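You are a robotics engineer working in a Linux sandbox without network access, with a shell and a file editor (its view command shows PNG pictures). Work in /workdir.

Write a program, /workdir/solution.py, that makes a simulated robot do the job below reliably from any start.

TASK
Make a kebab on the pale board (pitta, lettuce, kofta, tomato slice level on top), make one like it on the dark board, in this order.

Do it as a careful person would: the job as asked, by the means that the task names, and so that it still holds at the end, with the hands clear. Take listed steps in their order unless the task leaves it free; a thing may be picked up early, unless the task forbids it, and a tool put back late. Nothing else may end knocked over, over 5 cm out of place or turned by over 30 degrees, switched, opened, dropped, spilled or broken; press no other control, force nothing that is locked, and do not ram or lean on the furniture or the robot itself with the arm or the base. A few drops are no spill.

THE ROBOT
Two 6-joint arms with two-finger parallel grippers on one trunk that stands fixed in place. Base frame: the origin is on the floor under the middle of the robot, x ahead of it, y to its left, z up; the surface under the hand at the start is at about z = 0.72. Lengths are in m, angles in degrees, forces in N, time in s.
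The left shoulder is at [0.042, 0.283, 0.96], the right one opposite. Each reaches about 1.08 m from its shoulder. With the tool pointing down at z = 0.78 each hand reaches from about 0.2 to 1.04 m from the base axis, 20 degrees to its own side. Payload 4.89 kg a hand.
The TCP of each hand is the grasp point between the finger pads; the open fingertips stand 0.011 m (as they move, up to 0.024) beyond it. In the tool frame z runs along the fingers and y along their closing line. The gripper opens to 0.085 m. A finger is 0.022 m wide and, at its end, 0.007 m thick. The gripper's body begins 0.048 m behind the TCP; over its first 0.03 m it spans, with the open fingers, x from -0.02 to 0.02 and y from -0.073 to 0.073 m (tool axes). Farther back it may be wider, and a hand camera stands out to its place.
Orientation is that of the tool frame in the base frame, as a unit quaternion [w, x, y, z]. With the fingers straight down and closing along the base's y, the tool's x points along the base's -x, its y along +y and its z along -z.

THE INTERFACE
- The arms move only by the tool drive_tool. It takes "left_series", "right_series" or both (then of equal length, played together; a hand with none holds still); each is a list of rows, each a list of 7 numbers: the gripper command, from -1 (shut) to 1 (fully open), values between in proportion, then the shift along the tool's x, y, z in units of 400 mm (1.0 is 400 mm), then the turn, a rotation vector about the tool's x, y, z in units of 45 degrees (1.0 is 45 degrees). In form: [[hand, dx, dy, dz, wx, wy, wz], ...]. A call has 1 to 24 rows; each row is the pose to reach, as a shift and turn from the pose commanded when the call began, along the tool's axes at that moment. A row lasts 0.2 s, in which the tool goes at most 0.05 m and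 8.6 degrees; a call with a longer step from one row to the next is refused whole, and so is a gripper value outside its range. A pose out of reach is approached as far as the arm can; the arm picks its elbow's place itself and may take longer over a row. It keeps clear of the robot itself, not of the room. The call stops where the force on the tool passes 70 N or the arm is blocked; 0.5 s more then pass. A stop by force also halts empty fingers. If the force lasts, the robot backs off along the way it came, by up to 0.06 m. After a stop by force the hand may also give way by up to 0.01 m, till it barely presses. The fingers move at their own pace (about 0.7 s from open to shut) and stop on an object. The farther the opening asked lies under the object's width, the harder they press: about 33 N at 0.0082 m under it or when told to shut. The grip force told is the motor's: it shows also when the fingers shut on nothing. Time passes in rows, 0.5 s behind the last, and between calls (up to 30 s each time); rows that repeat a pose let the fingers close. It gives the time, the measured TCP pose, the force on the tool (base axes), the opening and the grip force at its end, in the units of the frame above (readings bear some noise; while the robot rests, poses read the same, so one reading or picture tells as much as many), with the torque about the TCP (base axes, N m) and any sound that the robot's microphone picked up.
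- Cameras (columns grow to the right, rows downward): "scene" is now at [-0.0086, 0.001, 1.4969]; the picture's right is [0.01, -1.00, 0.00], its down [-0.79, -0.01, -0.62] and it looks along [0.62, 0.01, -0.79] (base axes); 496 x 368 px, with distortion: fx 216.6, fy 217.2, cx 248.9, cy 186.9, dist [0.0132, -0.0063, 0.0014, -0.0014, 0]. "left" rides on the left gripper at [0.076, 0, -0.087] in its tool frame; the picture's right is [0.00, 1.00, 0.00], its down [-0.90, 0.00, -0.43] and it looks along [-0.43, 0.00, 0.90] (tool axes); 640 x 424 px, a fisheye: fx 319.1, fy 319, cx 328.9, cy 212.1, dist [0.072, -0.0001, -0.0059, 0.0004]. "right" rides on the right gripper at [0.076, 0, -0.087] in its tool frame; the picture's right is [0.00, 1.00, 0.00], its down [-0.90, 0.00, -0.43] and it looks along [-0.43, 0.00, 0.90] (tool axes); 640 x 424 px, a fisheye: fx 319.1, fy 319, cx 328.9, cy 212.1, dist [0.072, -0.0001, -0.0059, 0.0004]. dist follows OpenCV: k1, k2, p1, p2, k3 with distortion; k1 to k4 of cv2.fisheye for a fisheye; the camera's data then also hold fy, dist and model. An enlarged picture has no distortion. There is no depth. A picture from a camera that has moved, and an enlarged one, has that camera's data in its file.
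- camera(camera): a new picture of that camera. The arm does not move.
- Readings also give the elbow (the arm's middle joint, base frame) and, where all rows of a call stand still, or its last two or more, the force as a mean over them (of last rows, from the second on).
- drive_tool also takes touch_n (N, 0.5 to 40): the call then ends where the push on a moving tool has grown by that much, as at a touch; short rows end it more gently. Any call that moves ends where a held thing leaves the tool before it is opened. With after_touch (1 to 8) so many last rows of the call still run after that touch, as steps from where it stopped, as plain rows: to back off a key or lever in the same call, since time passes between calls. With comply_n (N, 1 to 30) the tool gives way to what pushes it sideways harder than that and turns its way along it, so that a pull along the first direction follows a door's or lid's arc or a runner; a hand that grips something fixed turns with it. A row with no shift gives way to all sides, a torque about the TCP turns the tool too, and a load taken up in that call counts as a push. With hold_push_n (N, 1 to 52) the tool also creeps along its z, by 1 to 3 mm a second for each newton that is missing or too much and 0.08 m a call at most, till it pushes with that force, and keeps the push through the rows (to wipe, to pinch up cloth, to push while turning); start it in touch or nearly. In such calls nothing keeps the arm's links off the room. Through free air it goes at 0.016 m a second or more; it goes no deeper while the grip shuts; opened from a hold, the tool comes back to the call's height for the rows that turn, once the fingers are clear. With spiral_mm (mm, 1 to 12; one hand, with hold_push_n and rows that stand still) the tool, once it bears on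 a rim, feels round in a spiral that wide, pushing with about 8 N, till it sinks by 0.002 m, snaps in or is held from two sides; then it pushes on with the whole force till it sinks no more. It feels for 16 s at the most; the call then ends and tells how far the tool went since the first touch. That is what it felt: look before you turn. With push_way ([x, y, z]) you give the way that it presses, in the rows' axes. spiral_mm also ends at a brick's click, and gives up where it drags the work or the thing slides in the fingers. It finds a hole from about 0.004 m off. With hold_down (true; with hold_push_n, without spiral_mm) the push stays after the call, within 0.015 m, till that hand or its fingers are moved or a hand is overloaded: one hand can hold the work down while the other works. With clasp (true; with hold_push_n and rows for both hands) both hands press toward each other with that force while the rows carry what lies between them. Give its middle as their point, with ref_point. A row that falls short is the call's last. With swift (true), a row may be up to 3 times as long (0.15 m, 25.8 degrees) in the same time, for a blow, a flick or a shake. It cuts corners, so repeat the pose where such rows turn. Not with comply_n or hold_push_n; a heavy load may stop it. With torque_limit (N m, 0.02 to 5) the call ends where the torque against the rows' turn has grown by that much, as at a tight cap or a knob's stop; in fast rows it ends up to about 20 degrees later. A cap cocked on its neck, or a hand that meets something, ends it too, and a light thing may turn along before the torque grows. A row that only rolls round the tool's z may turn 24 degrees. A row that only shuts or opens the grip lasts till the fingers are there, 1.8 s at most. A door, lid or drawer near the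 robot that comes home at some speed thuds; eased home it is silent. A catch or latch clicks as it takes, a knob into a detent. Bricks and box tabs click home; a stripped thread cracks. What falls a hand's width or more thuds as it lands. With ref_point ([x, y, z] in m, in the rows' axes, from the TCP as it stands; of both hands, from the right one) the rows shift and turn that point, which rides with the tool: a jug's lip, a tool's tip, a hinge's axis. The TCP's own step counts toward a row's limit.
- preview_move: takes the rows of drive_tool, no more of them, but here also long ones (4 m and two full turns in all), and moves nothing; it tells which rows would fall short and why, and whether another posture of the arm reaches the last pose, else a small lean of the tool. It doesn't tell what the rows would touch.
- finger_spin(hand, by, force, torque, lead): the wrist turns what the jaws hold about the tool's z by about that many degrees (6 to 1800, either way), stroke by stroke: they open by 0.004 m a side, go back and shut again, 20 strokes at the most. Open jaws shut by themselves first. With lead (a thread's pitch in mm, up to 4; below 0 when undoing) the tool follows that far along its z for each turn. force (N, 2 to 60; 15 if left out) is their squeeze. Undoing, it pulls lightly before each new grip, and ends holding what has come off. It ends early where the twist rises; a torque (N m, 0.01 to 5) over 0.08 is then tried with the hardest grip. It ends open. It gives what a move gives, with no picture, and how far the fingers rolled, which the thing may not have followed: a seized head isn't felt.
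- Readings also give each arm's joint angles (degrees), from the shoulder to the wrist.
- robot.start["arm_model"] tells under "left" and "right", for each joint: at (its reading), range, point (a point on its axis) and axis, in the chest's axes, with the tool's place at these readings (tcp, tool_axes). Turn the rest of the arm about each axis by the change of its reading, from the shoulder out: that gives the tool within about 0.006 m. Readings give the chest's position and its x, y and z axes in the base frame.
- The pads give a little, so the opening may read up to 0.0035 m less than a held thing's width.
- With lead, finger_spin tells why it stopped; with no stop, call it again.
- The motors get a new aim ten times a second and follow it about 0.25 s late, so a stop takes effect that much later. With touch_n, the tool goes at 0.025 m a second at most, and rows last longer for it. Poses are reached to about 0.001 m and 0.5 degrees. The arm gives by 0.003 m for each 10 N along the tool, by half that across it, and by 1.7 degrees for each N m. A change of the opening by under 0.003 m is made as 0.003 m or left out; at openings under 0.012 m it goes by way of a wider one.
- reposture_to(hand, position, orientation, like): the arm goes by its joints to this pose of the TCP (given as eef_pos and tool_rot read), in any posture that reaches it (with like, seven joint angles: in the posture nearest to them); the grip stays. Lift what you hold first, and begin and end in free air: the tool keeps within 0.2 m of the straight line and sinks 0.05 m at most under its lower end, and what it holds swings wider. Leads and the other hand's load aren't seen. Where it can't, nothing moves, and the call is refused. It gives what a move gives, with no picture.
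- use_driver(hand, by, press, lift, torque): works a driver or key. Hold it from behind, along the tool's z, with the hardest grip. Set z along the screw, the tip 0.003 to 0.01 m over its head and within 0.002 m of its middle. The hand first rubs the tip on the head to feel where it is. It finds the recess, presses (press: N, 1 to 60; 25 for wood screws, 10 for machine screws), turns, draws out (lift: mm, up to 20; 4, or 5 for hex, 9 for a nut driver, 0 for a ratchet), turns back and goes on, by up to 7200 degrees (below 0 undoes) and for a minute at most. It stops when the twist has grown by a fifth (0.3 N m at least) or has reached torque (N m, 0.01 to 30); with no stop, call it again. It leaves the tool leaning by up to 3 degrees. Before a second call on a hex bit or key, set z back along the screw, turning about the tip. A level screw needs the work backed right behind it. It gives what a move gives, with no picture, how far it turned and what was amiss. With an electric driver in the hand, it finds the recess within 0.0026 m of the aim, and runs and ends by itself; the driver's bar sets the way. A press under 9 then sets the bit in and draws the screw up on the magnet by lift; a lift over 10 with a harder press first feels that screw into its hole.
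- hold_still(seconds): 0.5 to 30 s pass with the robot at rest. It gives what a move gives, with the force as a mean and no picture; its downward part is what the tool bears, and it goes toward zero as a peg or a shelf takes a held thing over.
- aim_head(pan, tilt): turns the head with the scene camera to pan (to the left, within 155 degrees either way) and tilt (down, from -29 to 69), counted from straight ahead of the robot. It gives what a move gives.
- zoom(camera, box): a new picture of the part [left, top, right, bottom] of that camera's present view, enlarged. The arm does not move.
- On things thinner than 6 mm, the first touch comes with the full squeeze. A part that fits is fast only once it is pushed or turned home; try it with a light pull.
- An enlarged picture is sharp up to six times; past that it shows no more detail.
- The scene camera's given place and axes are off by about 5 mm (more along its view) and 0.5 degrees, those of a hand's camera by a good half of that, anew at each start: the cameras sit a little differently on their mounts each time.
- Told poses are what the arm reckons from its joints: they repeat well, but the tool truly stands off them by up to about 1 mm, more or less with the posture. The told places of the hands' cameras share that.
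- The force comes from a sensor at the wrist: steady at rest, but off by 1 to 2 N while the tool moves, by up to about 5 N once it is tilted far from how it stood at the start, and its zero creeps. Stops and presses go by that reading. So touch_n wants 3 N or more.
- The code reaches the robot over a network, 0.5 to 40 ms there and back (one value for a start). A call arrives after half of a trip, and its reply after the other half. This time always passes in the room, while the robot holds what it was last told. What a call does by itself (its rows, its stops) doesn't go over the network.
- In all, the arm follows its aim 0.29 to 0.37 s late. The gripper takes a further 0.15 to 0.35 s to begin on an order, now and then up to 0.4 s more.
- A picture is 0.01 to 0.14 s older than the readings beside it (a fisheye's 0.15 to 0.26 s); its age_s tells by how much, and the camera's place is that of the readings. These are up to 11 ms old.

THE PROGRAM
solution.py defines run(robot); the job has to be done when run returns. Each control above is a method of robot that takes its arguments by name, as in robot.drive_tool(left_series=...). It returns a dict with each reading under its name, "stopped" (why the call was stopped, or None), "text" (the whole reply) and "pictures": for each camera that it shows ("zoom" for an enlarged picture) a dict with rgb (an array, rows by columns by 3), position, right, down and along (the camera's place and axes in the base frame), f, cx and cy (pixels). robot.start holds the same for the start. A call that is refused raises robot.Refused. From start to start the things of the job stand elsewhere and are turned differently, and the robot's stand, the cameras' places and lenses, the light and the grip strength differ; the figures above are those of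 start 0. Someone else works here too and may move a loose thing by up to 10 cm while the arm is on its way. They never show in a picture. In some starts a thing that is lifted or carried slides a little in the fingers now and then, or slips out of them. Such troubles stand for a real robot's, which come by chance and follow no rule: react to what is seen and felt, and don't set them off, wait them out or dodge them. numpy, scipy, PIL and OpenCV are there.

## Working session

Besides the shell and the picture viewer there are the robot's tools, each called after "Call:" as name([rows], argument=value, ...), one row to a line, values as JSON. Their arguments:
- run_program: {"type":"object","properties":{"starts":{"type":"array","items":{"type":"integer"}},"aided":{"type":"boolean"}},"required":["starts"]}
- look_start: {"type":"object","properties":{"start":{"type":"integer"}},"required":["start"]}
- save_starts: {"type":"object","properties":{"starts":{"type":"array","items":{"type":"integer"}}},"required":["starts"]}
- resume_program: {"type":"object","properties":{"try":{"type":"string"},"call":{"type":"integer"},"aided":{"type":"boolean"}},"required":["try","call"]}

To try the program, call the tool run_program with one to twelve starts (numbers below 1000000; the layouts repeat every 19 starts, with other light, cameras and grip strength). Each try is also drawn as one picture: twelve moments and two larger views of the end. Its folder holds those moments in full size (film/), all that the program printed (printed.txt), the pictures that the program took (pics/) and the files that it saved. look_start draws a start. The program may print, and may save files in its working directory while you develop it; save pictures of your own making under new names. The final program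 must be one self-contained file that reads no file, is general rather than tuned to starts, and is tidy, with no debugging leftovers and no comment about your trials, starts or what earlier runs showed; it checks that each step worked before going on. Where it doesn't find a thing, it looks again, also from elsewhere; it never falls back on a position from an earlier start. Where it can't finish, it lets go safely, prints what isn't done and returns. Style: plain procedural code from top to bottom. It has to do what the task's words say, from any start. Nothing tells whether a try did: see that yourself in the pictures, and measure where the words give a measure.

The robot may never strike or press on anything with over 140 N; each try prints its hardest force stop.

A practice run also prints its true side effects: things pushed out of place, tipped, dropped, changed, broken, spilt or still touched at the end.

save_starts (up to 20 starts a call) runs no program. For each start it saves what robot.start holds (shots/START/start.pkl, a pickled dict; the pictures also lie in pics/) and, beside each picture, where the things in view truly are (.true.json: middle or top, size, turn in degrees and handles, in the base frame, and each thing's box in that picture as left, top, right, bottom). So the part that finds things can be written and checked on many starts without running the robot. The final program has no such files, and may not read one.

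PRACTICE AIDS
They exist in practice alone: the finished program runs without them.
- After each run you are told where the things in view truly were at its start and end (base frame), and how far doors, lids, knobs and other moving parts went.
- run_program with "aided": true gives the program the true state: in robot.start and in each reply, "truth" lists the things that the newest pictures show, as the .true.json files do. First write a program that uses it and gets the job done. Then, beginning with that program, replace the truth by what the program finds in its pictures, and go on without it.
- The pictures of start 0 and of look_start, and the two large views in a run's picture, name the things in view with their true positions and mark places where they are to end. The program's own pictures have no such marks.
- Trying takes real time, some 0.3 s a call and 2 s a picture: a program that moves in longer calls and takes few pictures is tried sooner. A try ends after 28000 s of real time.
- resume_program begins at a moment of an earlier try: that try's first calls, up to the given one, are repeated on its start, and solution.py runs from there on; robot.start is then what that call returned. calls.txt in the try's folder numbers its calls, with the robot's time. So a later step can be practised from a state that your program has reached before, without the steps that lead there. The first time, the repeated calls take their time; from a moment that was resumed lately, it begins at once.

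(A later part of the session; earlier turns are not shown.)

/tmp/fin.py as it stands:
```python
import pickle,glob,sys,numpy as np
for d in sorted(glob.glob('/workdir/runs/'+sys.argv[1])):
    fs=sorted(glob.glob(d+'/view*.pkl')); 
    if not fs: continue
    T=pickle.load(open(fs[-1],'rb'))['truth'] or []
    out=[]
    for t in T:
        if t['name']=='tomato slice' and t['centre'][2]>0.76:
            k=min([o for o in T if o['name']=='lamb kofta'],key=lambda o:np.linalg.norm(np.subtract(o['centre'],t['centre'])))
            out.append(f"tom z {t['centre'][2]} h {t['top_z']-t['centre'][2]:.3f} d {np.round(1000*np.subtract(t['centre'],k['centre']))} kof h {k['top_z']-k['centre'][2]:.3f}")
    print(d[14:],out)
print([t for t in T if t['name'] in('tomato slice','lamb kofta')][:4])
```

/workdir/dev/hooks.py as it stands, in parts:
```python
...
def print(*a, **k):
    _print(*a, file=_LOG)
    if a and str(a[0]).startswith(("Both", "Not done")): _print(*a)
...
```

```bash
cd /workdir/dev; cat fin.py; python fin.py '119_*'; python -c "
import cv2; print(cv2.imread('/tmp/a.png').shape)"
```

```text
import glob,sys,cv2,numpy as np
# the last two hand pictures of each try (one of each kebab)
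ims=[]
for d in sorted(glob.glob('/workdir/runs/'+sys.argv[1]),key=lambda d:int(d.split('start')[-1])):
    fs=[f for f in sorted(glob.glob(d+'/pics/*.png')+glob.glob(d+'/pics/*.jpg'))]
    for f in fs[-2:]:
        im=cv2.imread(f)[0:300,170:490]; im=cv2.resize(im,(256,240),interpolation=cv2.INTER_AREA)
        cv2.putText(im,d.split('start')[-1]+' '+f.split('/')[-1][:-4],(3,14),0,.5,(0,255,255),1); ims.append(im)
while len(ims)%6: ims.append(ims[0]*0)
cv2.imwrite('/tmp/a.png',np.vstack([np.hstack(ims[i:i+6]) for i in range(0,len(ims),6)]))
(960, 1536, 3)
```

View /tmp/a.png

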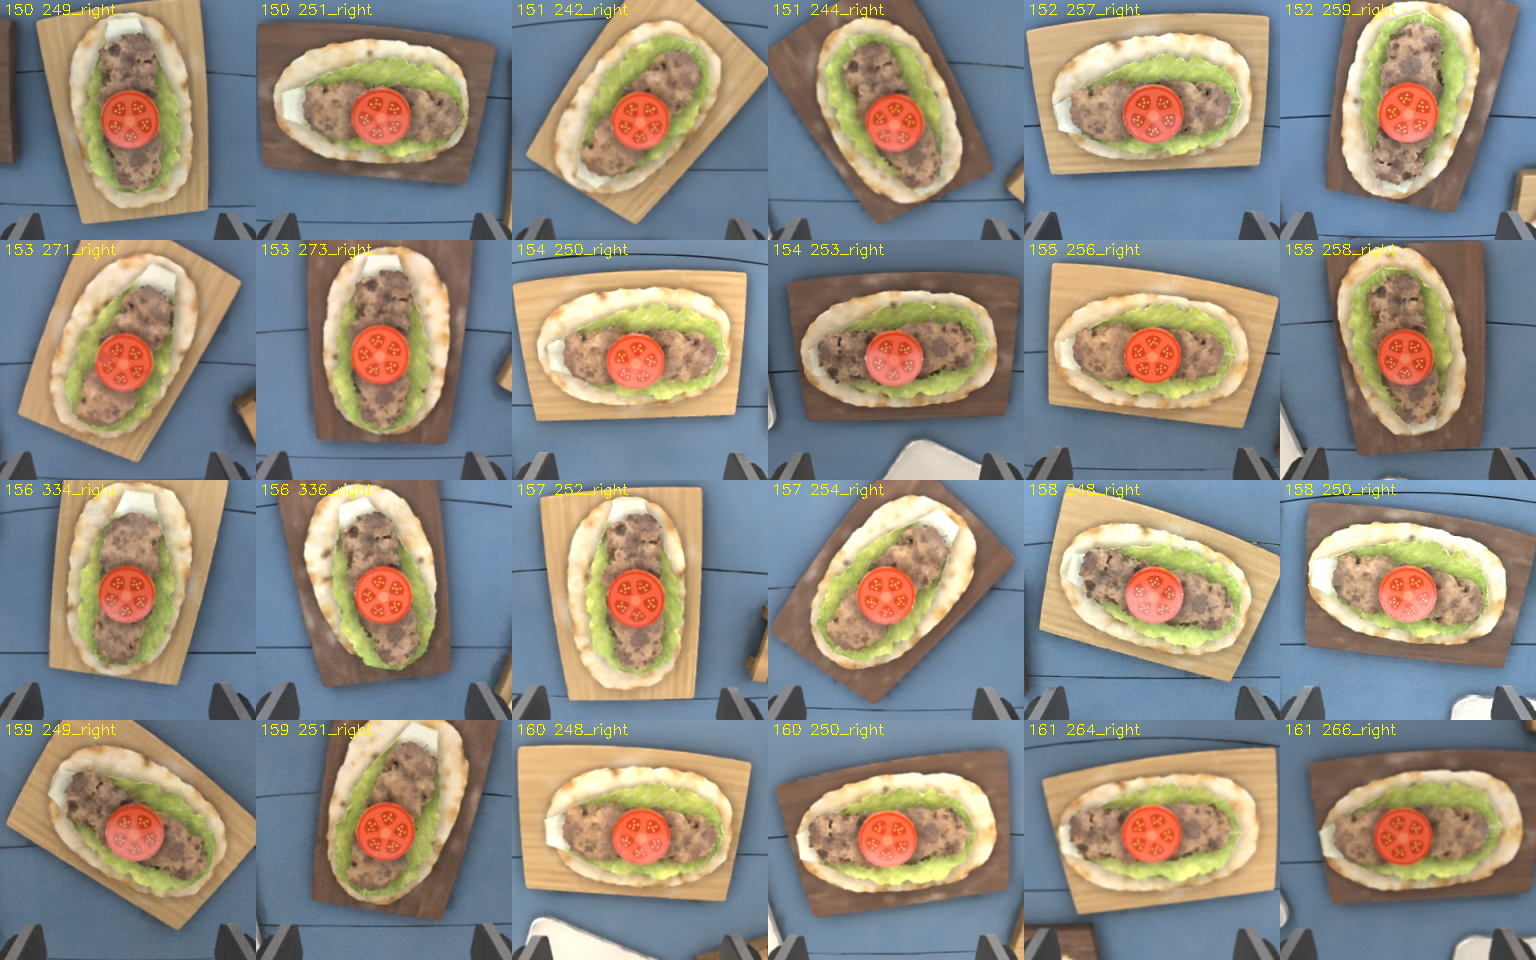

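Call:
run_program(starts=[162,163,164,165,166,167,168,169,170,171,172,173])

```text
start 162: the program ran to its end; ended at 402 s after 245 calls; force stops 0; side effects: none; picture: runs/120_start162/film.png
truly, at the start (base frame, m): warm pitta middle [0.615, 0.415, 0.751]; warm pitta middle [0.794, 0.447, 0.751]; cos lettuce leaf middle [0.768, -0.316, 0.732], turned -87.0 degrees; cos lettuce leaf middle [0.867, -0.311, 0.732], turned -87.0 degrees; lamb kofta middle [0.615, -0.327, 0.734]; lamb kofta middle [0.686, -0.326, 0.733]; tomato slice middle [0.837, -0.002, 0.729]; tomato slice middle [0.873, -0.069, 0.729]; pale board middle [0.596, 0.194, 0.729], turned 122.0 degrees; dark board middle [0.592, -0.071, 0.729], turned 163.0 degrees; white fillings tray middle [0.745, -0.319, 0.726], turned -87.0 degrees; slatted trivet middle [0.614, 0.415, 0.734], turned -116.0 degrees; slatted trivet middle [0.794, 0.447, 0.734], turned -78.0 degrees; white tomato dish middle [0.855, -0.036, 0.724], turned -61.0 degrees
truly, at the end (base frame, m): warm pitta middle [0.596, 0.193, 0.741]; warm pitta middle [0.584, -0.073, 0.741]; cos lettuce leaf middle [0.598, 0.193, 0.749], turned -53.0 degrees; cos lettuce leaf middle [0.587, -0.072, 0.749], turned -15.0 degrees; lamb kofta middle [0.601, 0.19, 0.756]; lamb kofta middle [0.593, -0.074, 0.756]; tomato slice middle [0.604, 0.189, 0.769]; tomato slice middle [0.595, -0.075, 0.769]; pale board middle [0.596, 0.194, 0.729], turned 122.0 degrees; dark board middle [0.592, -0.071, 0.729], turned 163.0 degrees; slatted trivet middle [0.614, 0.415, 0.734], turned -116.0 degrees
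Both kebabs are made.

start 163: the program ran to its end; ended at 324 s after 218 calls; force stops 0; side effects: none; picture: runs/120_start163/film.png
truly, at the start (base frame, m): warm pitta middle [0.551, 0.322, 0.751]; warm pitta middle [0.789, 0.342, 0.751]; cos lettuce leaf middle [0.555, -0.316, 0.732], turned -93.0 degrees; cos lettuce leaf middle [0.653, -0.322, 0.732], turned -93.0 degrees; lamb kofta middle [0.401, -0.311, 0.734]; lamb kofta middle [0.473, -0.318, 0.733]; tomato slice middle [0.721, 0.11, 0.729]; tomato slice middle [0.696, 0.038, 0.729]; pale board middle [0.322, 0.132, 0.729], turned -6.0 degrees; dark board middle [0.387, -0.064, 0.729], turned 6.0 degrees; white fillings tray middle [0.532, -0.317, 0.726], turned -93.0 degrees; slatted trivet middle [0.551, 0.322, 0.734], turned -91.0 degrees; white tomato dish middle [0.708, 0.074, 0.724], turned -109.0 degrees; slatted trivet middle [0.789, 0.343, 0.734], turned -71.0 degrees
truly, at the end (base frame, m): warm pitta middle [0.326, 0.131, 0.741]; warm pitta middle [0.388, -0.065, 0.741]; cos lettuce leaf middle [0.385, -0.062, 0.75], turned -170.0 degrees; cos lettuce leaf middle [0.326, 0.134, 0.75], turned 171.0 degrees; lamb kofta middle [0.383, -0.062, 0.756]; lamb kofta middle [0.332, 0.132, 0.756]; tomato slice middle [0.385, -0.061, 0.769]; tomato slice middle [0.332, 0.136, 0.769]; pale board middle [0.322, 0.132, 0.729], turned -6.0 degrees; dark board middle [0.387, -0.064, 0.729], turned 6.0 degrees; slatted trivet middle [0.551, 0.322, 0.734], turned -91.0 degrees; white fillings tray middle [0.532, -0.317, 0.726], turned -93.0 degrees
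Both kebabs are made.

start 164: the program ran to its end; ended at 331 s after 211 calls; force stops 0; side effects: none; picture: runs/120_start164/film.png
truly, at the start (base frame, m): warm pitta middle [0.572, 0.267, 0.751]; warm pitta middle [0.826, 0.259, 0.751]; cos lettuce leaf middle [0.708, -0.441, 0.732], turned -110.0 degrees; cos lettuce leaf middle [0.801, -0.475, 0.732], turned -110.0 degrees; lamb kofta middle [0.563, -0.39, 0.734]; lamb kofta middle [0.629, -0.418, 0.733]; tomato slice middle [0.846, -0.039, 0.729]; tomato slice middle [0.831, -0.113, 0.729]; pale board middle [0.572, 0.072, 0.729], turned -174.0 degrees; dark board middle [0.558, -0.138, 0.729], turned -83.0 degrees; slatted trivet middle [0.571, 0.266, 0.734], turned -110.0 degrees; slatted trivet middle [0.826, 0.26, 0.734], turned -58.0 degrees; white tomato dish middle [0.839, -0.076, 0.724], turned -102.0 degrees; white fillings tray middle [0.686, -0.434, 0.726], turned -110.0 degrees
truly, at the end (base frame, m): warm pitta middle [0.569, 0.068, 0.741]; warm pitta middle [0.562, -0.145, 0.741]; cos lettuce leaf middle [0.56, 0.063, 0.75], turned -176.0 degrees; cos lettuce leaf middle [0.565, -0.145, 0.75], turned -80.0 degrees; lamb kofta middle [0.564, -0.148, 0.756]; lamb kofta middle [0.556, 0.061, 0.756]; tomato slice middle [0.566, -0.149, 0.769]; tomato slice middle [0.557, 0.058, 0.769]; pale board middle [0.572, 0.072, 0.729], turned -174.0 degrees; dark board middle [0.558, -0.138, 0.729], turned -83.0 degrees; white fillings tray middle [0.686, -0.434, 0.726], turned -110.0 degrees; slatted trivet middle [0.571, 0.266, 0.734], turned -110.0 degrees
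Both kebabs are made.

start 165: the program ran to its end; ended at 340 s after 213 calls; force stops 0; side effects: none; picture: runs/120_start165/film.png
truly, at the start (base frame, m): warm pitta middle [0.46, 0.426, 0.751]; warm pitta middle [0.752, 0.332, 0.751]; cos lettuce leaf middle [0.565, -0.298, 0.732], turned -89.0 degrees; cos lettuce leaf middle [0.663, -0.296, 0.732], turned -89.0 degrees; lamb kofta middle [0.411, -0.303, 0.734]; lamb kofta middle [0.482, -0.304, 0.733]; tomato slice middle [0.739, 0.0, 0.729]; tomato slice middle [0.766, -0.071, 0.729]; pale board middle [0.535, 0.196, 0.729], turned -134.0 degrees; dark board middle [0.568, -0.061, 0.729], turned -92.0 degrees; white fillings tray middle [0.541, -0.3, 0.726], turned -89.0 degrees; slatted trivet middle [0.752, 0.332, 0.734], turned -121.0 degrees; slatted trivet middle [0.459, 0.425, 0.734], turned -60.0 degrees; white tomato dish middle [0.753, -0.035, 0.724], turned -70.0 degrees
truly, at the end (base frame, m): warm pitta middle [0.537, 0.198, 0.741]; warm pitta middle [0.567, -0.056, 0.741]; cos lettuce leaf middle [0.565, -0.059, 0.75], turned -91.0 degrees; cos lettuce leaf middle [0.537, 0.2, 0.75], turned -132.0 degrees; lamb kofta middle [0.564, -0.059, 0.756]; lamb kofta middle [0.536, 0.196, 0.756]; tomato slice middle [0.564, -0.057, 0.77]; tomato slice middle [0.536, 0.195, 0.769]; pale board middle [0.535, 0.196, 0.729], turned -134.0 degrees; dark board middle [0.568, -0.061, 0.729], turned -92.0 degrees; slatted trivet middle [0.459, 0.425, 0.734], turned -60.0 degrees; white fillings tray middle [0.541, -0.3, 0.726], turned -89.0 degrees
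Both kebabs are made.

start 166: the program ran to its end; ended at 350 s after 214 calls; force stops 0; side effects: none; picture: runs/120_start166/film.png
truly, at the start (base frame, m): warm pitta middle [0.64, 0.43, 0.751]; warm pitta middle [0.827, 0.376, 0.751]; cos lettuce leaf middle [0.717, -0.347, 0.732], turned -105.0 degrees; cos lettuce leaf middle [0.812, -0.373, 0.732], turned -105.0 degrees; lamb kofta middle [0.568, -0.311, 0.734]; lamb kofta middle [0.636, -0.332, 0.733]; tomato slice middle [0.792, 0.169, 0.729]; tomato slice middle [0.811, 0.096, 0.729]; pale board middle [0.584, 0.162, 0.729], turned 75.0 degrees; dark board middle [0.525, -0.071, 0.729], turned 11.0 degrees; white fillings tray middle [0.694, -0.343, 0.726], turned -105.0 degrees; slatted trivet middle [0.64, 0.429, 0.734], turned -92.0 degrees; slatted trivet middle [0.827, 0.377, 0.734], turned -93.0 degrees; white tomato dish middle [0.801, 0.133, 0.724], turned -76.0 degrees
truly, at the end (base frame, m): warm pitta middle [0.584, 0.157, 0.741]; warm pitta middle [0.526, -0.069, 0.741]; cos lettuce leaf middle [0.588, 0.16, 0.75], turned -101.0 degrees; cos lettuce leaf middle [0.523, -0.069, 0.749], turned -172.0 degrees; lamb kofta middle [0.588, 0.16, 0.756]; lamb kofta middle [0.518, -0.07, 0.756]; tomato slice middle [0.519, -0.072, 0.769]; tomato slice middle [0.588, 0.157, 0.769]; pale board middle [0.584, 0.162, 0.729], turned 75.0 degrees; dark board middle [0.525, -0.071, 0.729], turned 11.0 degrees; slatted trivet middle [0.64, 0.429, 0.734], turned -92.0 degrees; white fillings tray middle [0.694, -0.343, 0.726], turned -105.0 degrees
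Both kebabs are made.

start 167: the program ran to its end; ended at 338 s after 213 calls; force stops 0; side effects: none; picture: runs/120_start167/film.png
truly, at the start (base frame, m): warm pitta middle [0.62, 0.332, 0.751]; warm pitta middle [0.793, 0.301, 0.751]; cos lettuce leaf middle [0.666, -0.4, 0.732], turned -87.0 degrees; cos lettuce leaf middle [0.764, -0.395, 0.732], turned -87.0 degrees; lamb kofta middle [0.513, -0.412, 0.734]; lamb kofta middle [0.584, -0.411, 0.733]; tomato slice middle [0.831, -0.101, 0.729]; tomato slice middle [0.864, -0.169, 0.729]; pale board middle [0.56, 0.09, 0.729], turned 16.0 degrees; dark board middle [0.625, -0.13, 0.729], turned -92.0 degrees; slatted trivet middle [0.62, 0.331, 0.734], turned -80.0 degrees; slatted trivet middle [0.794, 0.302, 0.734], turned -105.0 degrees; white fillings tray middle [0.643, -0.403, 0.726], turned -87.0 degrees; white tomato dish middle [0.848, -0.135, 0.724], turned -64.0 degrees
truly, at the end (base frame, m): warm pitta middle [0.56, 0.092, 0.741]; warm pitta middle [0.623, -0.117, 0.741]; cos lettuce leaf middle [0.561, 0.092, 0.75], turned 17.0 degrees; cos lettuce leaf middle [0.626, -0.123, 0.75], turned -92.0 degrees; lamb kofta middle [0.562, 0.094, 0.756]; lamb kofta middle [0.625, -0.127, 0.756]; tomato slice middle [0.626, -0.122, 0.77]; tomato slice middle [0.56, 0.094, 0.769]; pale board middle [0.56, 0.09, 0.729], turned 16.0 degrees; dark board middle [0.625, -0.13, 0.729], turned -92.0 degrees; white fillings tray middle [0.643, -0.403, 0.726], turned -87.0 degrees; slatted trivet middle [0.62, 0.331, 0.734], turned -80.0 degrees
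Both kebabs are made.

start 168: the program ran to its end; ended at 342 s after 215 calls; force stops 0; side effects: none; picture: runs/120_start168/film.png
truly, at the start (base frame, m): warm pitta middle [0.59, 0.415, 0.751]; warm pitta middle [0.798, 0.289, 0.751]; cos lettuce leaf middle [0.652, -0.303, 0.732], turned -86.0 degrees; cos lettuce leaf middle [0.75, -0.296, 0.732], turned -86.0 degrees; lamb kofta middle [0.499, -0.317, 0.734]; lamb kofta middle [0.571, -0.315, 0.733]; tomato slice middle [0.813, 0.083, 0.729]; tomato slice middle [0.794, 0.01, 0.729]; pale board middle [0.587, 0.173, 0.729], turned 92.0 degrees; dark board middle [0.55, -0.064, 0.729], turned -86.0 degrees; white fillings tray middle [0.629, -0.306, 0.726], turned -86.0 degrees; slatted trivet middle [0.59, 0.414, 0.734], turned -67.0 degrees; slatted trivet middle [0.798, 0.29, 0.734], turned -70.0 degrees; white tomato dish middle [0.803, 0.047, 0.724], turned -104.0 degrees
truly, at the end (base frame, m): warm pitta middle [0.587, 0.175, 0.742]; warm pitta middle [0.549, -0.054, 0.742]; cos lettuce leaf middle [0.584, 0.162, 0.75], turned -87.0 degrees; cos lettuce leaf middle [0.547, -0.066, 0.749], turned -90.0 degrees; lamb kofta middle [0.582, 0.161, 0.756]; lamb kofta middle [0.546, -0.071, 0.755]; tomato slice middle [0.547, -0.067, 0.769]; tomato slice middle [0.582, 0.164, 0.77]; pale board middle [0.587, 0.173, 0.729], turned 92.0 degrees; dark board middle [0.55, -0.064, 0.729], turned -86.0 degrees; slatted trivet middle [0.59, 0.414, 0.734], turned -67.0 degrees; white fillings tray middle [0.629, -0.306, 0.726], turned -86.0 degrees
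Both kebabs are made.

start 169: the program ran to its end; ended at 358 s after 241 calls; force stops 0; side effects: none; picture: runs/120_start169/film.png
truly, at the start (base frame, m): warm pitta middle [0.568, 0.327, 0.751]; warm pitta middle [0.81, 0.268, 0.751]; cos lettuce leaf middle [0.717, -0.449, 0.732], turned -97.0 degrees; cos lettuce leaf middle [0.815, -0.461, 0.732], turned -97.0 degrees; lamb kofta middle [0.564, -0.433, 0.734]; lamb kofta middle [0.635, -0.444, 0.733]; tomato slice middle [0.831, -0.029, 0.729]; tomato slice middle [0.875, -0.092, 0.729]; pale board middle [0.599, 0.062, 0.729], turned 8.0 degrees; dark board middle [0.559, -0.156, 0.729], turned 84.0 degrees; white fillings tray middle [0.694, -0.447, 0.726], turned -97.0 degrees; slatted trivet middle [0.568, 0.326, 0.734], turned -103.0 degrees; slatted trivet middle [0.81, 0.268, 0.734], turned -124.0 degrees
truly, at the end (base frame, m): warm pitta middle [0.596, 0.062, 0.741]; warm pitta middle [0.559, -0.152, 0.741]; cos lettuce leaf middle [0.586, 0.059, 0.75], turned -175.0 degrees; cos lettuce leaf middle [0.559, -0.161, 0.75], turned -95.0 degrees; lamb kofta middle [0.585, 0.061, 0.756]; lamb kofta middle [0.56, -0.166, 0.756]; tomato slice middle [0.584, 0.06, 0.77]; tomato slice middle [0.561, -0.16, 0.77]; pale board middle [0.599, 0.062, 0.729], turned 8.0 degrees; dark board middle [0.559, -0.156, 0.729], turned 84.0 degrees; slatted trivet middle [0.568, 0.326, 0.734], turned -103.0 degrees; white fillings tray middle [0.694, -0.447, 0.726], turned -97.0 degrees
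Both kebabs are made.

start 170: the program ran to its end; ended at 332 s after 212 calls; force stops 0; side effects: none; picture: runs/120_start170/film.png
truly, at the start (base frame, m): warm pitta middle [0.475, 0.263, 0.751]; warm pitta middle [0.791, 0.201, 0.751]; cos lettuce leaf middle [0.576, -0.473, 0.732], turned -87.0 degrees; cos lettuce leaf middle [0.674, -0.468, 0.732], turned -87.0 degrees; lamb kofta middle [0.422, -0.483, 0.734]; lamb kofta middle [0.494, -0.482, 0.733]; tomato slice middle [0.749, 0.018, 0.729]; tomato slice middle [0.751, -0.058, 0.729]; pale board middle [0.534, 0.03, 0.729], turned -37.0 degrees; dark board middle [0.496, -0.221, 0.729], turned 29.0 degrees; white fillings tray middle [0.553, -0.475, 0.726], turned -87.0 degrees; slatted trivet middle [0.791, 0.201, 0.734], turned -93.0 degrees; slatted trivet middle [0.475, 0.263, 0.734], turned -97.0 degrees; white tomato dish middle [0.75, -0.02, 0.724], turned -89.0 degrees
truly, at the end (base frame, m): warm pitta middle [0.528, 0.031, 0.741]; warm pitta middle [0.506, -0.215, 0.741]; cos lettuce leaf middle [0.53, 0.028, 0.75], turned -37.0 degrees; cos lettuce leaf middle [0.5, -0.214, 0.75], turned 30.0 degrees; lamb kofta middle [0.501, -0.211, 0.756]; lamb kofta middle [0.534, 0.027, 0.756]; tomato slice middle [0.501, -0.21, 0.77]; tomato slice middle [0.531, 0.03, 0.769]; pale board middle [0.534, 0.03, 0.729], turned -37.0 degrees; dark board middle [0.496, -0.221, 0.729], turned 29.0 degrees; white fillings tray middle [0.553, -0.475, 0.726], turned -87.0 degrees; slatted trivet middle [0.475, 0.263, 0.734], turned -97.0 degrees
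Both kebabs are made.

start 171: the program ran to its end; ended at 371 s after 248 calls; force stops 0; side effects: none; picture: runs/120_start171/film.png
truly, at the start (base frame, m): warm pitta middle [0.524, 0.403, 0.751]; warm pitta middle [0.839, 0.341, 0.751]; cos lettuce leaf middle [0.555, -0.323, 0.732], turned -89.0 degrees; cos lettuce leaf middle [0.653, -0.321, 0.732], turned -89.0 degrees; lamb kofta middle [0.401, -0.33, 0.734]; lamb kofta middle [0.473, -0.331, 0.733]; tomato slice middle [0.738, -0.039, 0.729]; tomato slice middle [0.709, -0.109, 0.729]; pale board middle [0.622, 0.167, 0.729], turned -87.0 degrees; dark board middle [0.485, -0.055, 0.729], turned 168.0 degrees; white fillings tray middle [0.531, -0.325, 0.726], turned -89.0 degrees; slatted trivet middle [0.839, 0.341, 0.734], turned -71.0 degrees; slatted trivet middle [0.524, 0.403, 0.734], turned -83.0 degrees; white tomato dish middle [0.724, -0.074, 0.724], turned -112.0 degrees
truly, at the end (base frame, m): warm pitta middle [0.62, 0.166, 0.741]; warm pitta middle [0.483, -0.059, 0.741]; cos lettuce leaf middle [0.62, 0.155, 0.75], turned -86.0 degrees; cos lettuce leaf middle [0.478, -0.058, 0.749], turned -21.0 degrees; lamb kofta middle [0.478, -0.059, 0.756]; lamb kofta middle [0.619, 0.151, 0.756]; tomato slice middle [0.477, -0.06, 0.769]; tomato slice middle [0.619, 0.156, 0.769]; pale board middle [0.622, 0.167, 0.729], turned -87.0 degrees; dark board middle [0.485, -0.055, 0.729], turned 168.0 degrees; slatted trivet middle [0.524, 0.403, 0.734], turned -83.0 degrees; white fillings tray middle [0.532, -0.324, 0.726], turned -89.0 degrees
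Both kebabs are made.

start 172: the program ran to its end; ended at 383 s after 244 calls; force stops 0; side effects: none; picture: runs/120_start172/film.png
truly, at the start (base frame, m): warm pitta middle [0.484, 0.404, 0.751]; warm pitta middle [0.777, 0.371, 0.751]; cos lettuce leaf middle [0.535, -0.346, 0.732], turned -105.0 degrees; cos lettuce leaf middle [0.631, -0.371, 0.732], turned -105.0 degrees; lamb kofta middle [0.386, -0.31, 0.734]; lamb kofta middle [0.455, -0.33, 0.733]; tomato slice middle [0.723, 0.197, 0.729]; tomato slice middle [0.736, 0.122, 0.729]; pale board middle [0.435, 0.21, 0.729], turned -25.0 degrees; dark board middle [0.461, -0.011, 0.729], turned 178.0 degrees; white tomato dish middle [0.729, 0.159, 0.724], turned -80.0 degrees; slatted trivet middle [0.777, 0.372, 0.734], turned -80.0 degrees; white fillings tray middle [0.513, -0.341, 0.726], turned -105.0 degrees; slatted trivet middle [0.484, 0.403, 0.734], turned -55.0 degrees
truly, at the end (base frame, m): warm pitta middle [0.434, 0.21, 0.741]; warm pitta middle [0.463, -0.016, 0.741]; cos lettuce leaf middle [0.467, -0.003, 0.75], turned 179.0 degrees; cos lettuce leaf middle [0.442, 0.205, 0.749], turned 153.0 degrees; lamb kofta middle [0.466, -0.008, 0.755]; lamb kofta middle [0.447, 0.203, 0.755]; tomato slice middle [0.465, -0.008, 0.769]; tomato slice middle [0.447, 0.206, 0.769]; pale board middle [0.435, 0.21, 0.729], turned -25.0 degrees; dark board middle [0.461, -0.011, 0.729], turned 178.0 degrees; slatted trivet middle [0.484, 0.403, 0.734], turned -55.0 degrees; white fillings tray middle [0.513, -0.341, 0.726], turned -105.0 degrees
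Both kebabs are made.

start 173: the program ran to its end; ended at 356 s after 219 calls; force stops 0; side effects: none; picture: runs/120_start173/film.png
truly, at the start (base frame, m): warm pitta middle [0.536, 0.471, 0.751]; warm pitta middle [0.807, 0.341, 0.751]; cos lettuce leaf middle [0.621, -0.28, 0.732], turned -89.0 degrees; cos lettuce leaf middle [0.72, -0.278, 0.732], turned -89.0 degrees; lamb kofta middle [0.468, -0.286, 0.734]; lamb kofta middle [0.539, -0.287, 0.733]; tomato slice middle [0.878, 0.063, 0.729]; tomato slice middle [0.841, -0.003, 0.729]; pale board middle [0.487, 0.238, 0.729], turned 93.0 degrees; dark board middle [0.678, -0.035, 0.729], turned -88.0 degrees; white fillings tray middle [0.598, -0.282, 0.726], turned -89.0 degrees; slatted trivet middle [0.536, 0.47, 0.734], turned -70.0 degrees; slatted trivet middle [0.808, 0.341, 0.734], turned -123.0 degrees; white tomato dish middle [0.859, 0.03, 0.724], turned -120.0 degrees
truly, at the end (base frame, m): warm pitta middle [0.483, 0.241, 0.741]; warm pitta middle [0.676, -0.043, 0.741]; cos lettuce leaf middle [0.48, 0.245, 0.75], turned -87.0 degrees; cos lettuce leaf middle [0.677, -0.043, 0.749], turned -91.0 degrees; lamb kofta middle [0.677, -0.047, 0.756]; lamb kofta middle [0.483, 0.244, 0.756]; tomato slice middle [0.678, -0.045, 0.769]; tomato slice middle [0.486, 0.242, 0.769]; pale board middle [0.487, 0.238, 0.729], turned 93.0 degrees; dark board middle [0.678, -0.035, 0.729], turned -88.0 degrees; slatted trivet middle [0.536, 0.47, 0.734], turned -70.0 degrees; white fillings tray middle [0.598, -0.282, 0.726], turned -89.0 degrees
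Both kebabs are made.
```

```bash
cd /workdir/dev; python fin.py '120_*'; cat allp.py; cat vp.py; head -40 ../runs/120_start169/calls.txt | cut -c1-200
```

```text
import cv2,sys,glob,numpy as np
# allp.py cols RUN first last
cols=int(sys.argv[1]); W=1560//cols; d=sys.argv[2]; a,b=int(sys.argv[3]),int(sys.argv[4]); ims=[]
for f in sorted(glob.glob(f'/workdir/runs/{d}/pics/*.png')):
    n=int(f.split('/')[-1][:3])
    if a<=n<=b:
        im=cv2.resize(cv2.imread(f),(W,W*424//640),interpolation=cv2.INTER_AREA); cv2.putText(im,d[9:]+' '+f.split('/')[-1][:-4],(3,14),0,.5,(0,255,255),1); ims.append(im)
while len(ims)%cols: ims.append(ims[0]*0)
cv2.imwrite(sys.argv[5] if len(sys.argv)>5 else '/tmp/a.png',np.vstack([np.hstack(ims[i:i+cols]) for i in range(0,len(ims),cols)]))
import cv2,sys,glob,numpy as np
cols=int(sys.argv[1]); W=1560//cols; ims=[]
for n in sys.argv[2:]:
    if not n.isdigit(): d=n; continue
    f=min(glob.glob(f'/workdir/runs/{d}/pics/*.png'),key=lambda f:abs(int(f.split('/')[-1][:3])-int(n)-0.1))
    im=cv2.resize(cv2.imread(f),(W,W*424//640),interpolation=cv2.INTER_AREA); cv2.putText(im,d[9:]+' '+f.split('/')[-1][:-4],(3,14),0,.5,(0,255,255),1); ims.append(im)
while len(ims)%cols: ims.append(ims[0]*0)
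cv2.imwrite('/tmp/a.png',np.vstack([np.hstack(ims[i:i+cols]) for i in range(0,len(ims),cols)]))
1 3.9 s drive_tool
2 5.7 s drive_tool
3 5.7 s camera
4 5.7 s zoom
5 11.1 s drive_tool
6 11.1 s camera
7 13.4 s drive_tool
8 13.5 s camera
9 13.7 s preview_move
10 16.1 s drive_tool
11 19.7 s drive_tool
12 21.2 s drive_tool
13 22.6 s drive_tool
14 28.3 s drive_tool
15 29.5 s drive_tool
16 35.1 s drive_tool
17 36.4 s drive_tool
18 42.0 s drive_tool
19 45.4 s drive_tool
20 45.4 s preview_move
21 48.0 s drive_tool
22 48.1 s camera
23 48.3 s preview_move
24 50.3 s drive_tool
25 55.0 s drive_tool
26 55.0 s preview_move
27 59.8 s drive_tool
28 60.8 s drive_tool
29 64.1 s drive_tool
30 64.9 s drive_tool
31 66.4 s drive_tool
32 68.8 s drive_tool
33 70.0 s drive_tool
34 71.3 s drive_tool
35 72.3 s drive_tool
36 73.7 s drive_tool
37 75.0 s drive_tool
38 76.0 s drive_tool
39 77.2 s drive_tool
40 78.7 s drive_tool
```

View /tmp/a.png

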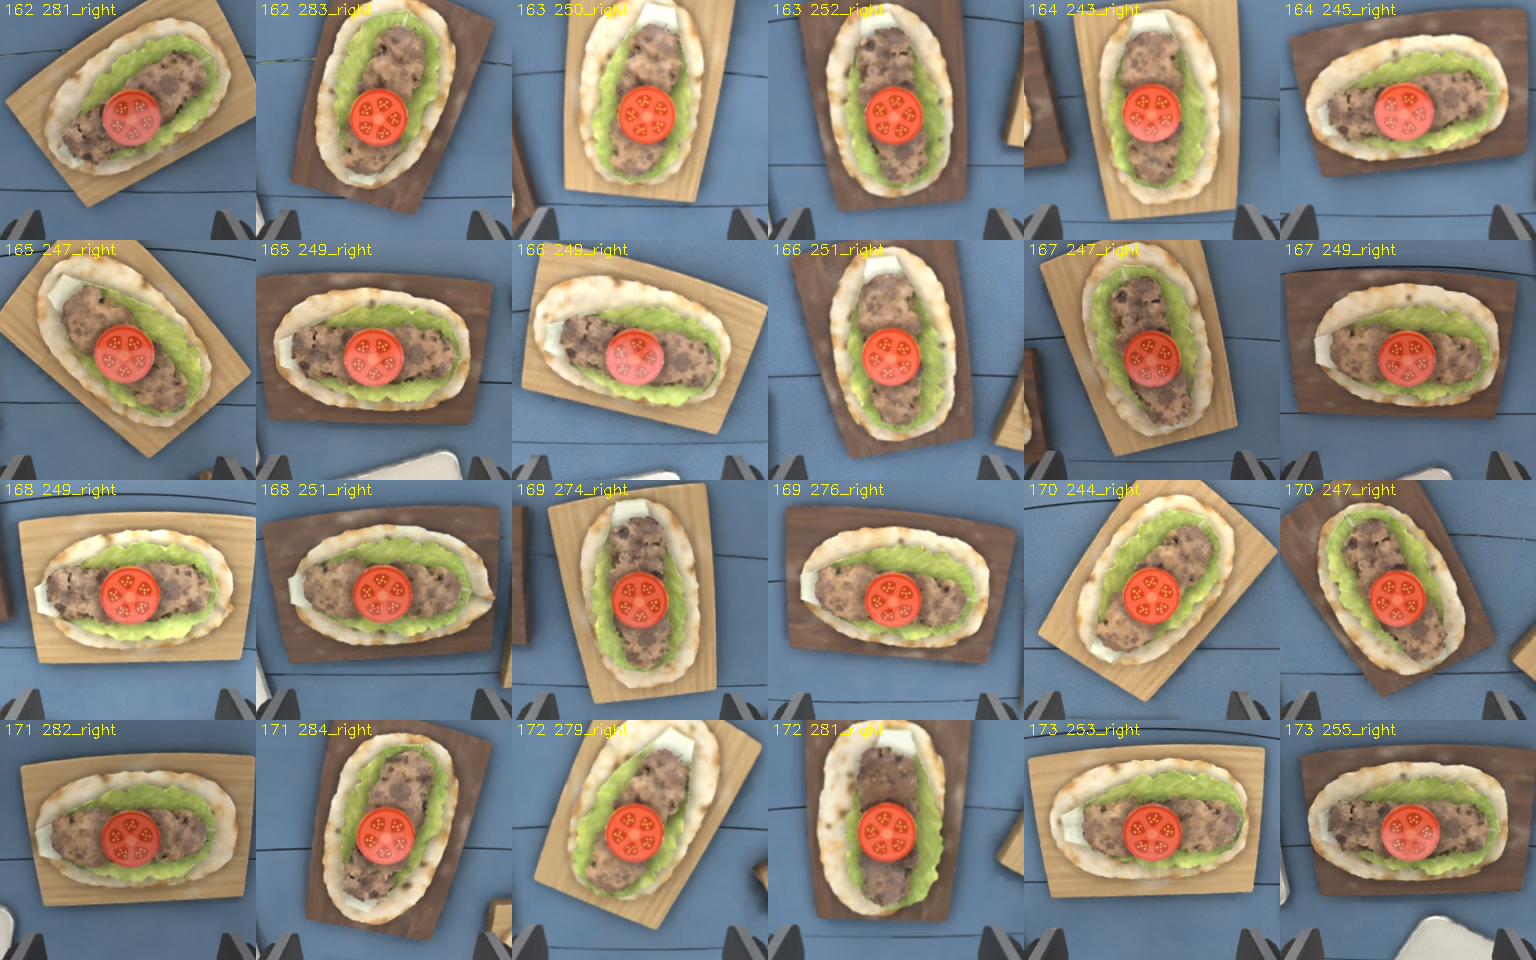

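```bash
cd /workdir/dev; ls ../runs/120_start172/pics/*.png | xargs -n1 basename | tr '\n' ' '; python allp.py 6 120_start172 150 290
```

```text
000_left.png 000_right.png 000_scene.png 004_scene.png 005_zoom.png 007_left.png 010_left.png 028_left.png 066_left.png 070_left.png 074_right.png 076_right.png 083_right.png 085_right.png 095_right.png 102_right.png 104_right.png 106_right.png 113_right.png 120_right.png 124_left.png 126_left.png 133_left.png 141_right.png 145_left.png 147_left.png 159_left.png 189_left.png 191_left.png 195_right.png 197_right.png 204_right.png 210_right.png 212_right.png 214_right.png 221_right.png 224_right.png 226_right.png 228_right.png 235_right.png 238_right.png 240_right.png 242_right.png 244_right.png 251_right.png 257_right.png 261_left.png 263_left.png 269_left.png 277_right.png 279_right.png 281_right.png 
```

View /tmp/a.png

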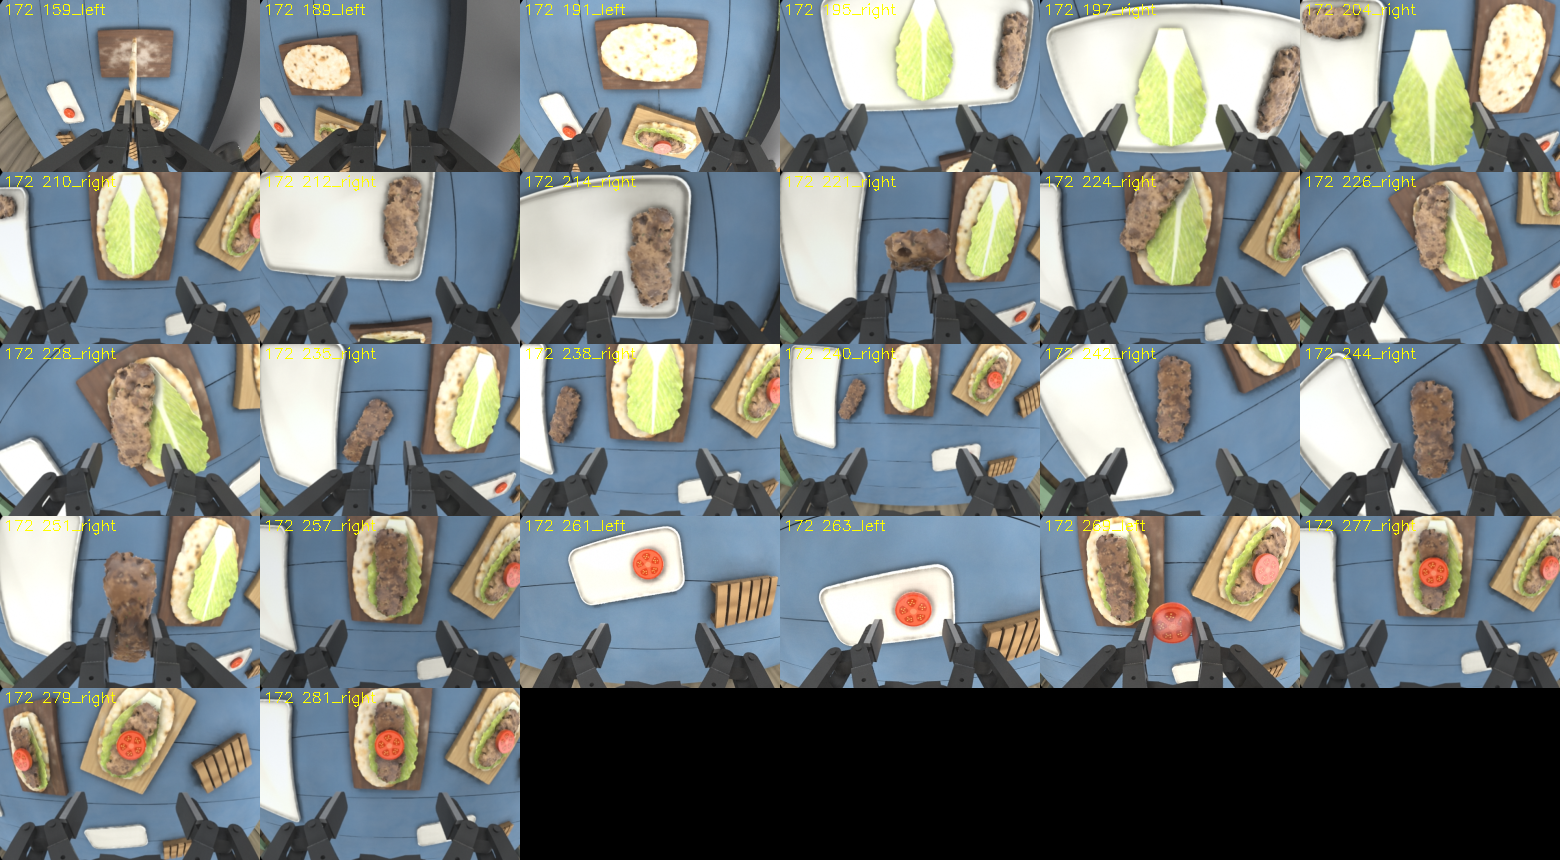

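```bash
cd /workdir/dev; python allp.py 8 119_start156 0 400 /tmp/a.png; python allp.py 8 120_start169 0 400 /tmp/b.png; python allp.py 8 120_start171 0 400 /tmp/c.png
```

```text
(no output)
```

View /tmp/a.png

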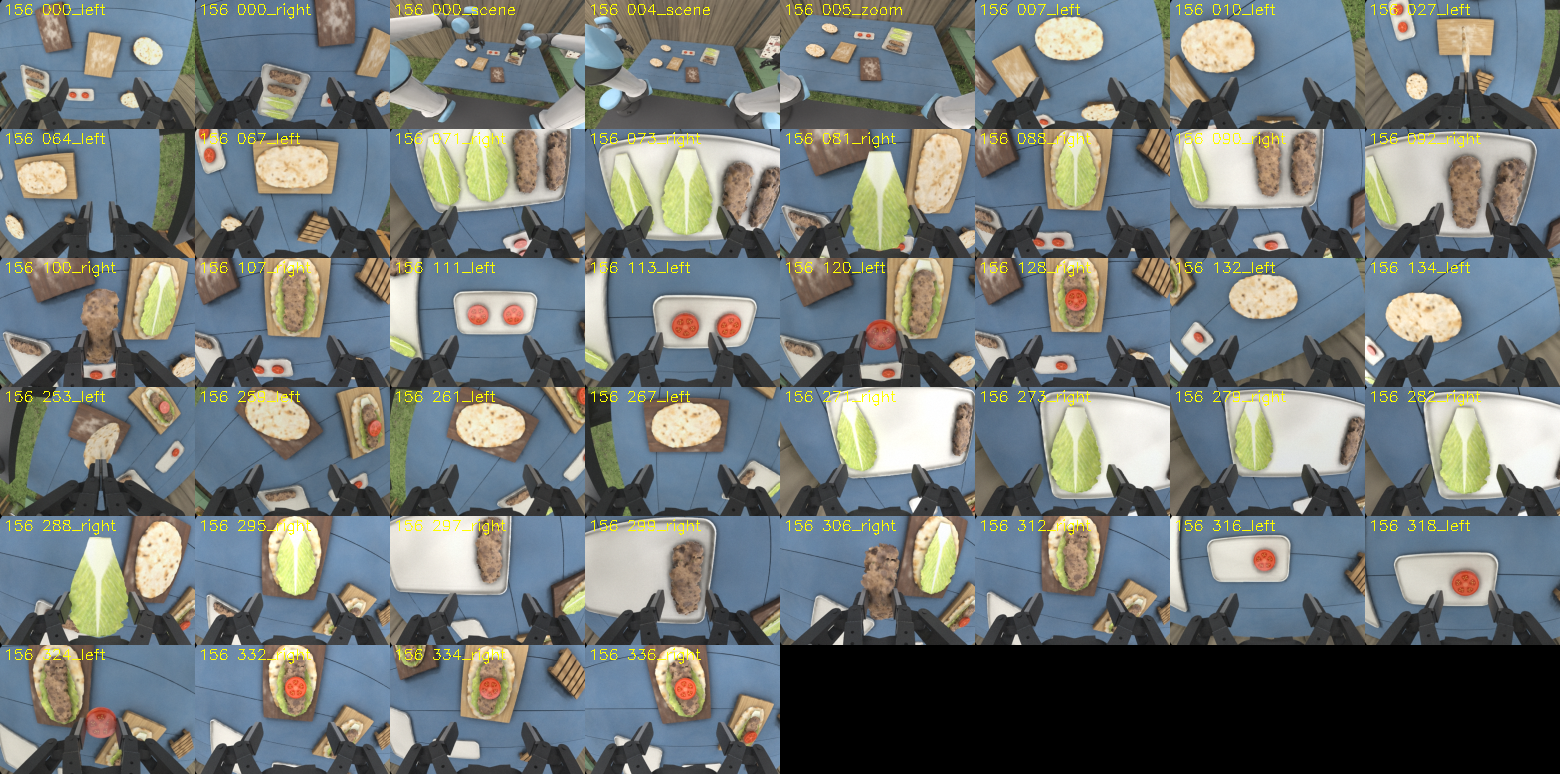

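View /tmp/b.png

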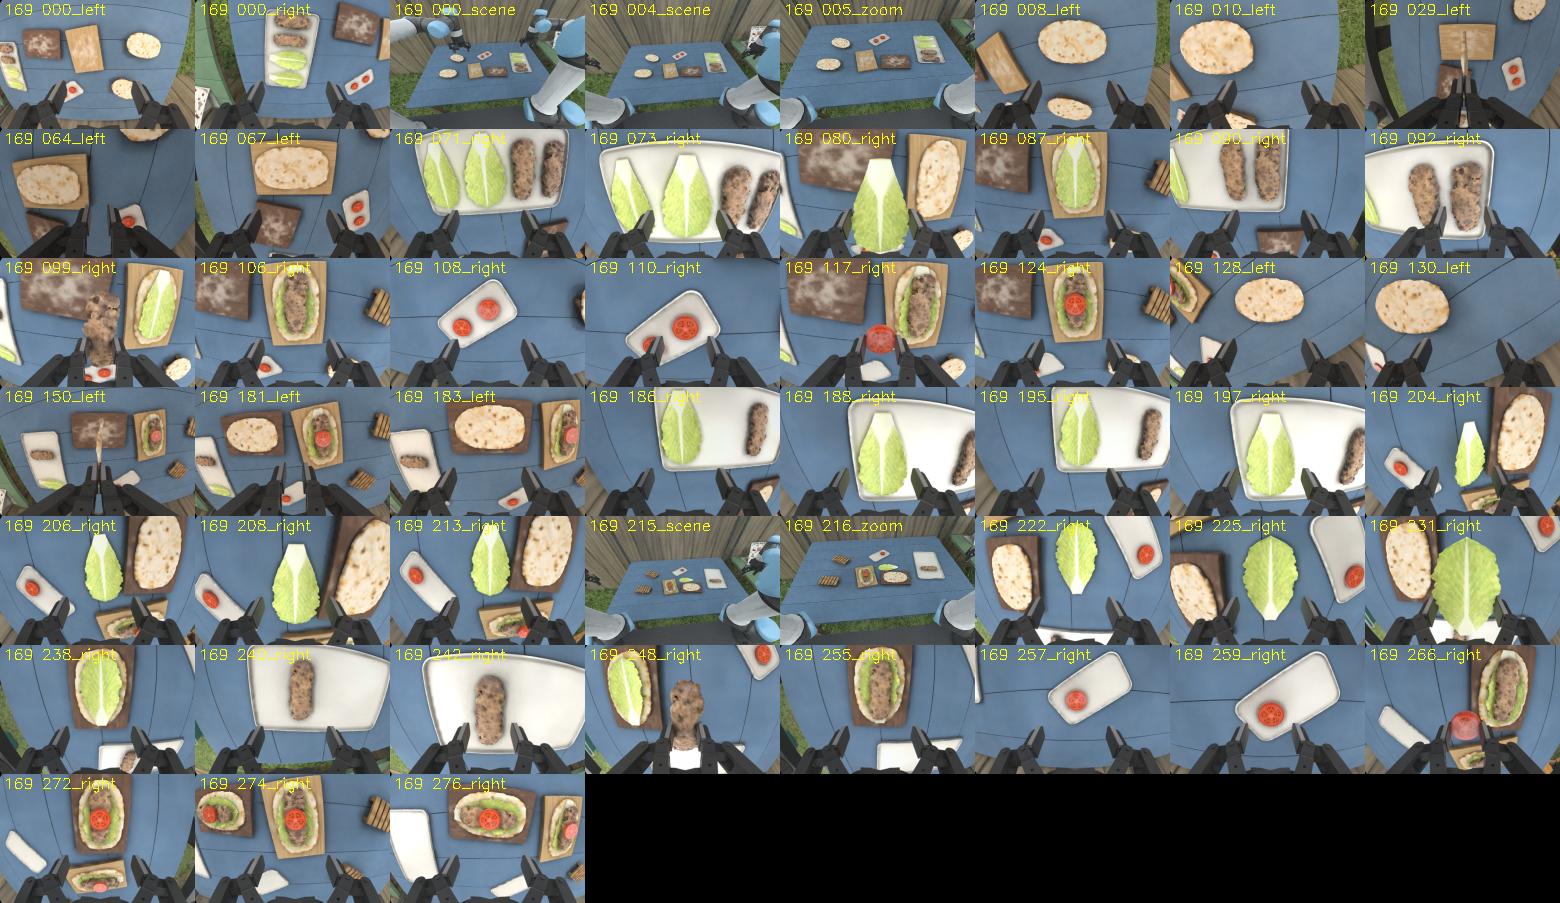

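View /tmp/c.png

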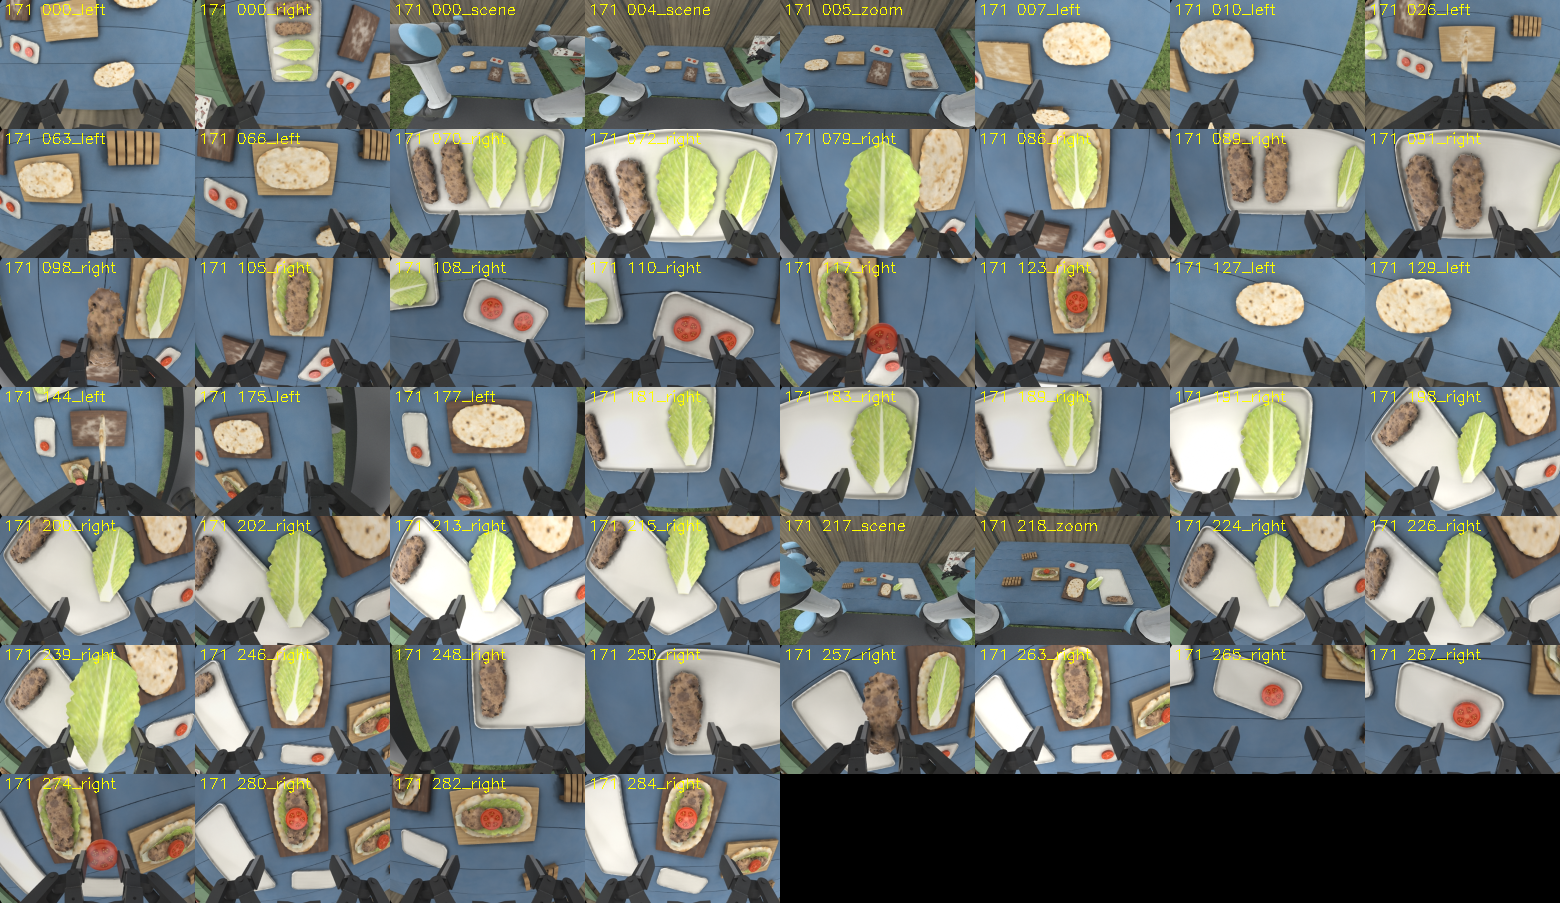

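```bash
cd /workdir/dev; python allp.py 8 119_start153 0 400 /tmp/a.png; python allp.py 8 119_start161 0 400 /tmp/b.png; python allp.py 8 120_start162 0 400 /tmp/c.png; for d in ../runs/119_* ../runs/120_*; do echo -n "${d##*start}:$(ls $d/pics/*.png | wc -l) "; done
```

```text
150:43 151:43 152:46 153:46 154:43 155:47 156:44 157:43 158:43 159:43 160:43 161:45 162:49 163:43 164:43 165:43 166:43 167:43 168:43 169:51 170:43 171:52 172:52 173:43 
```

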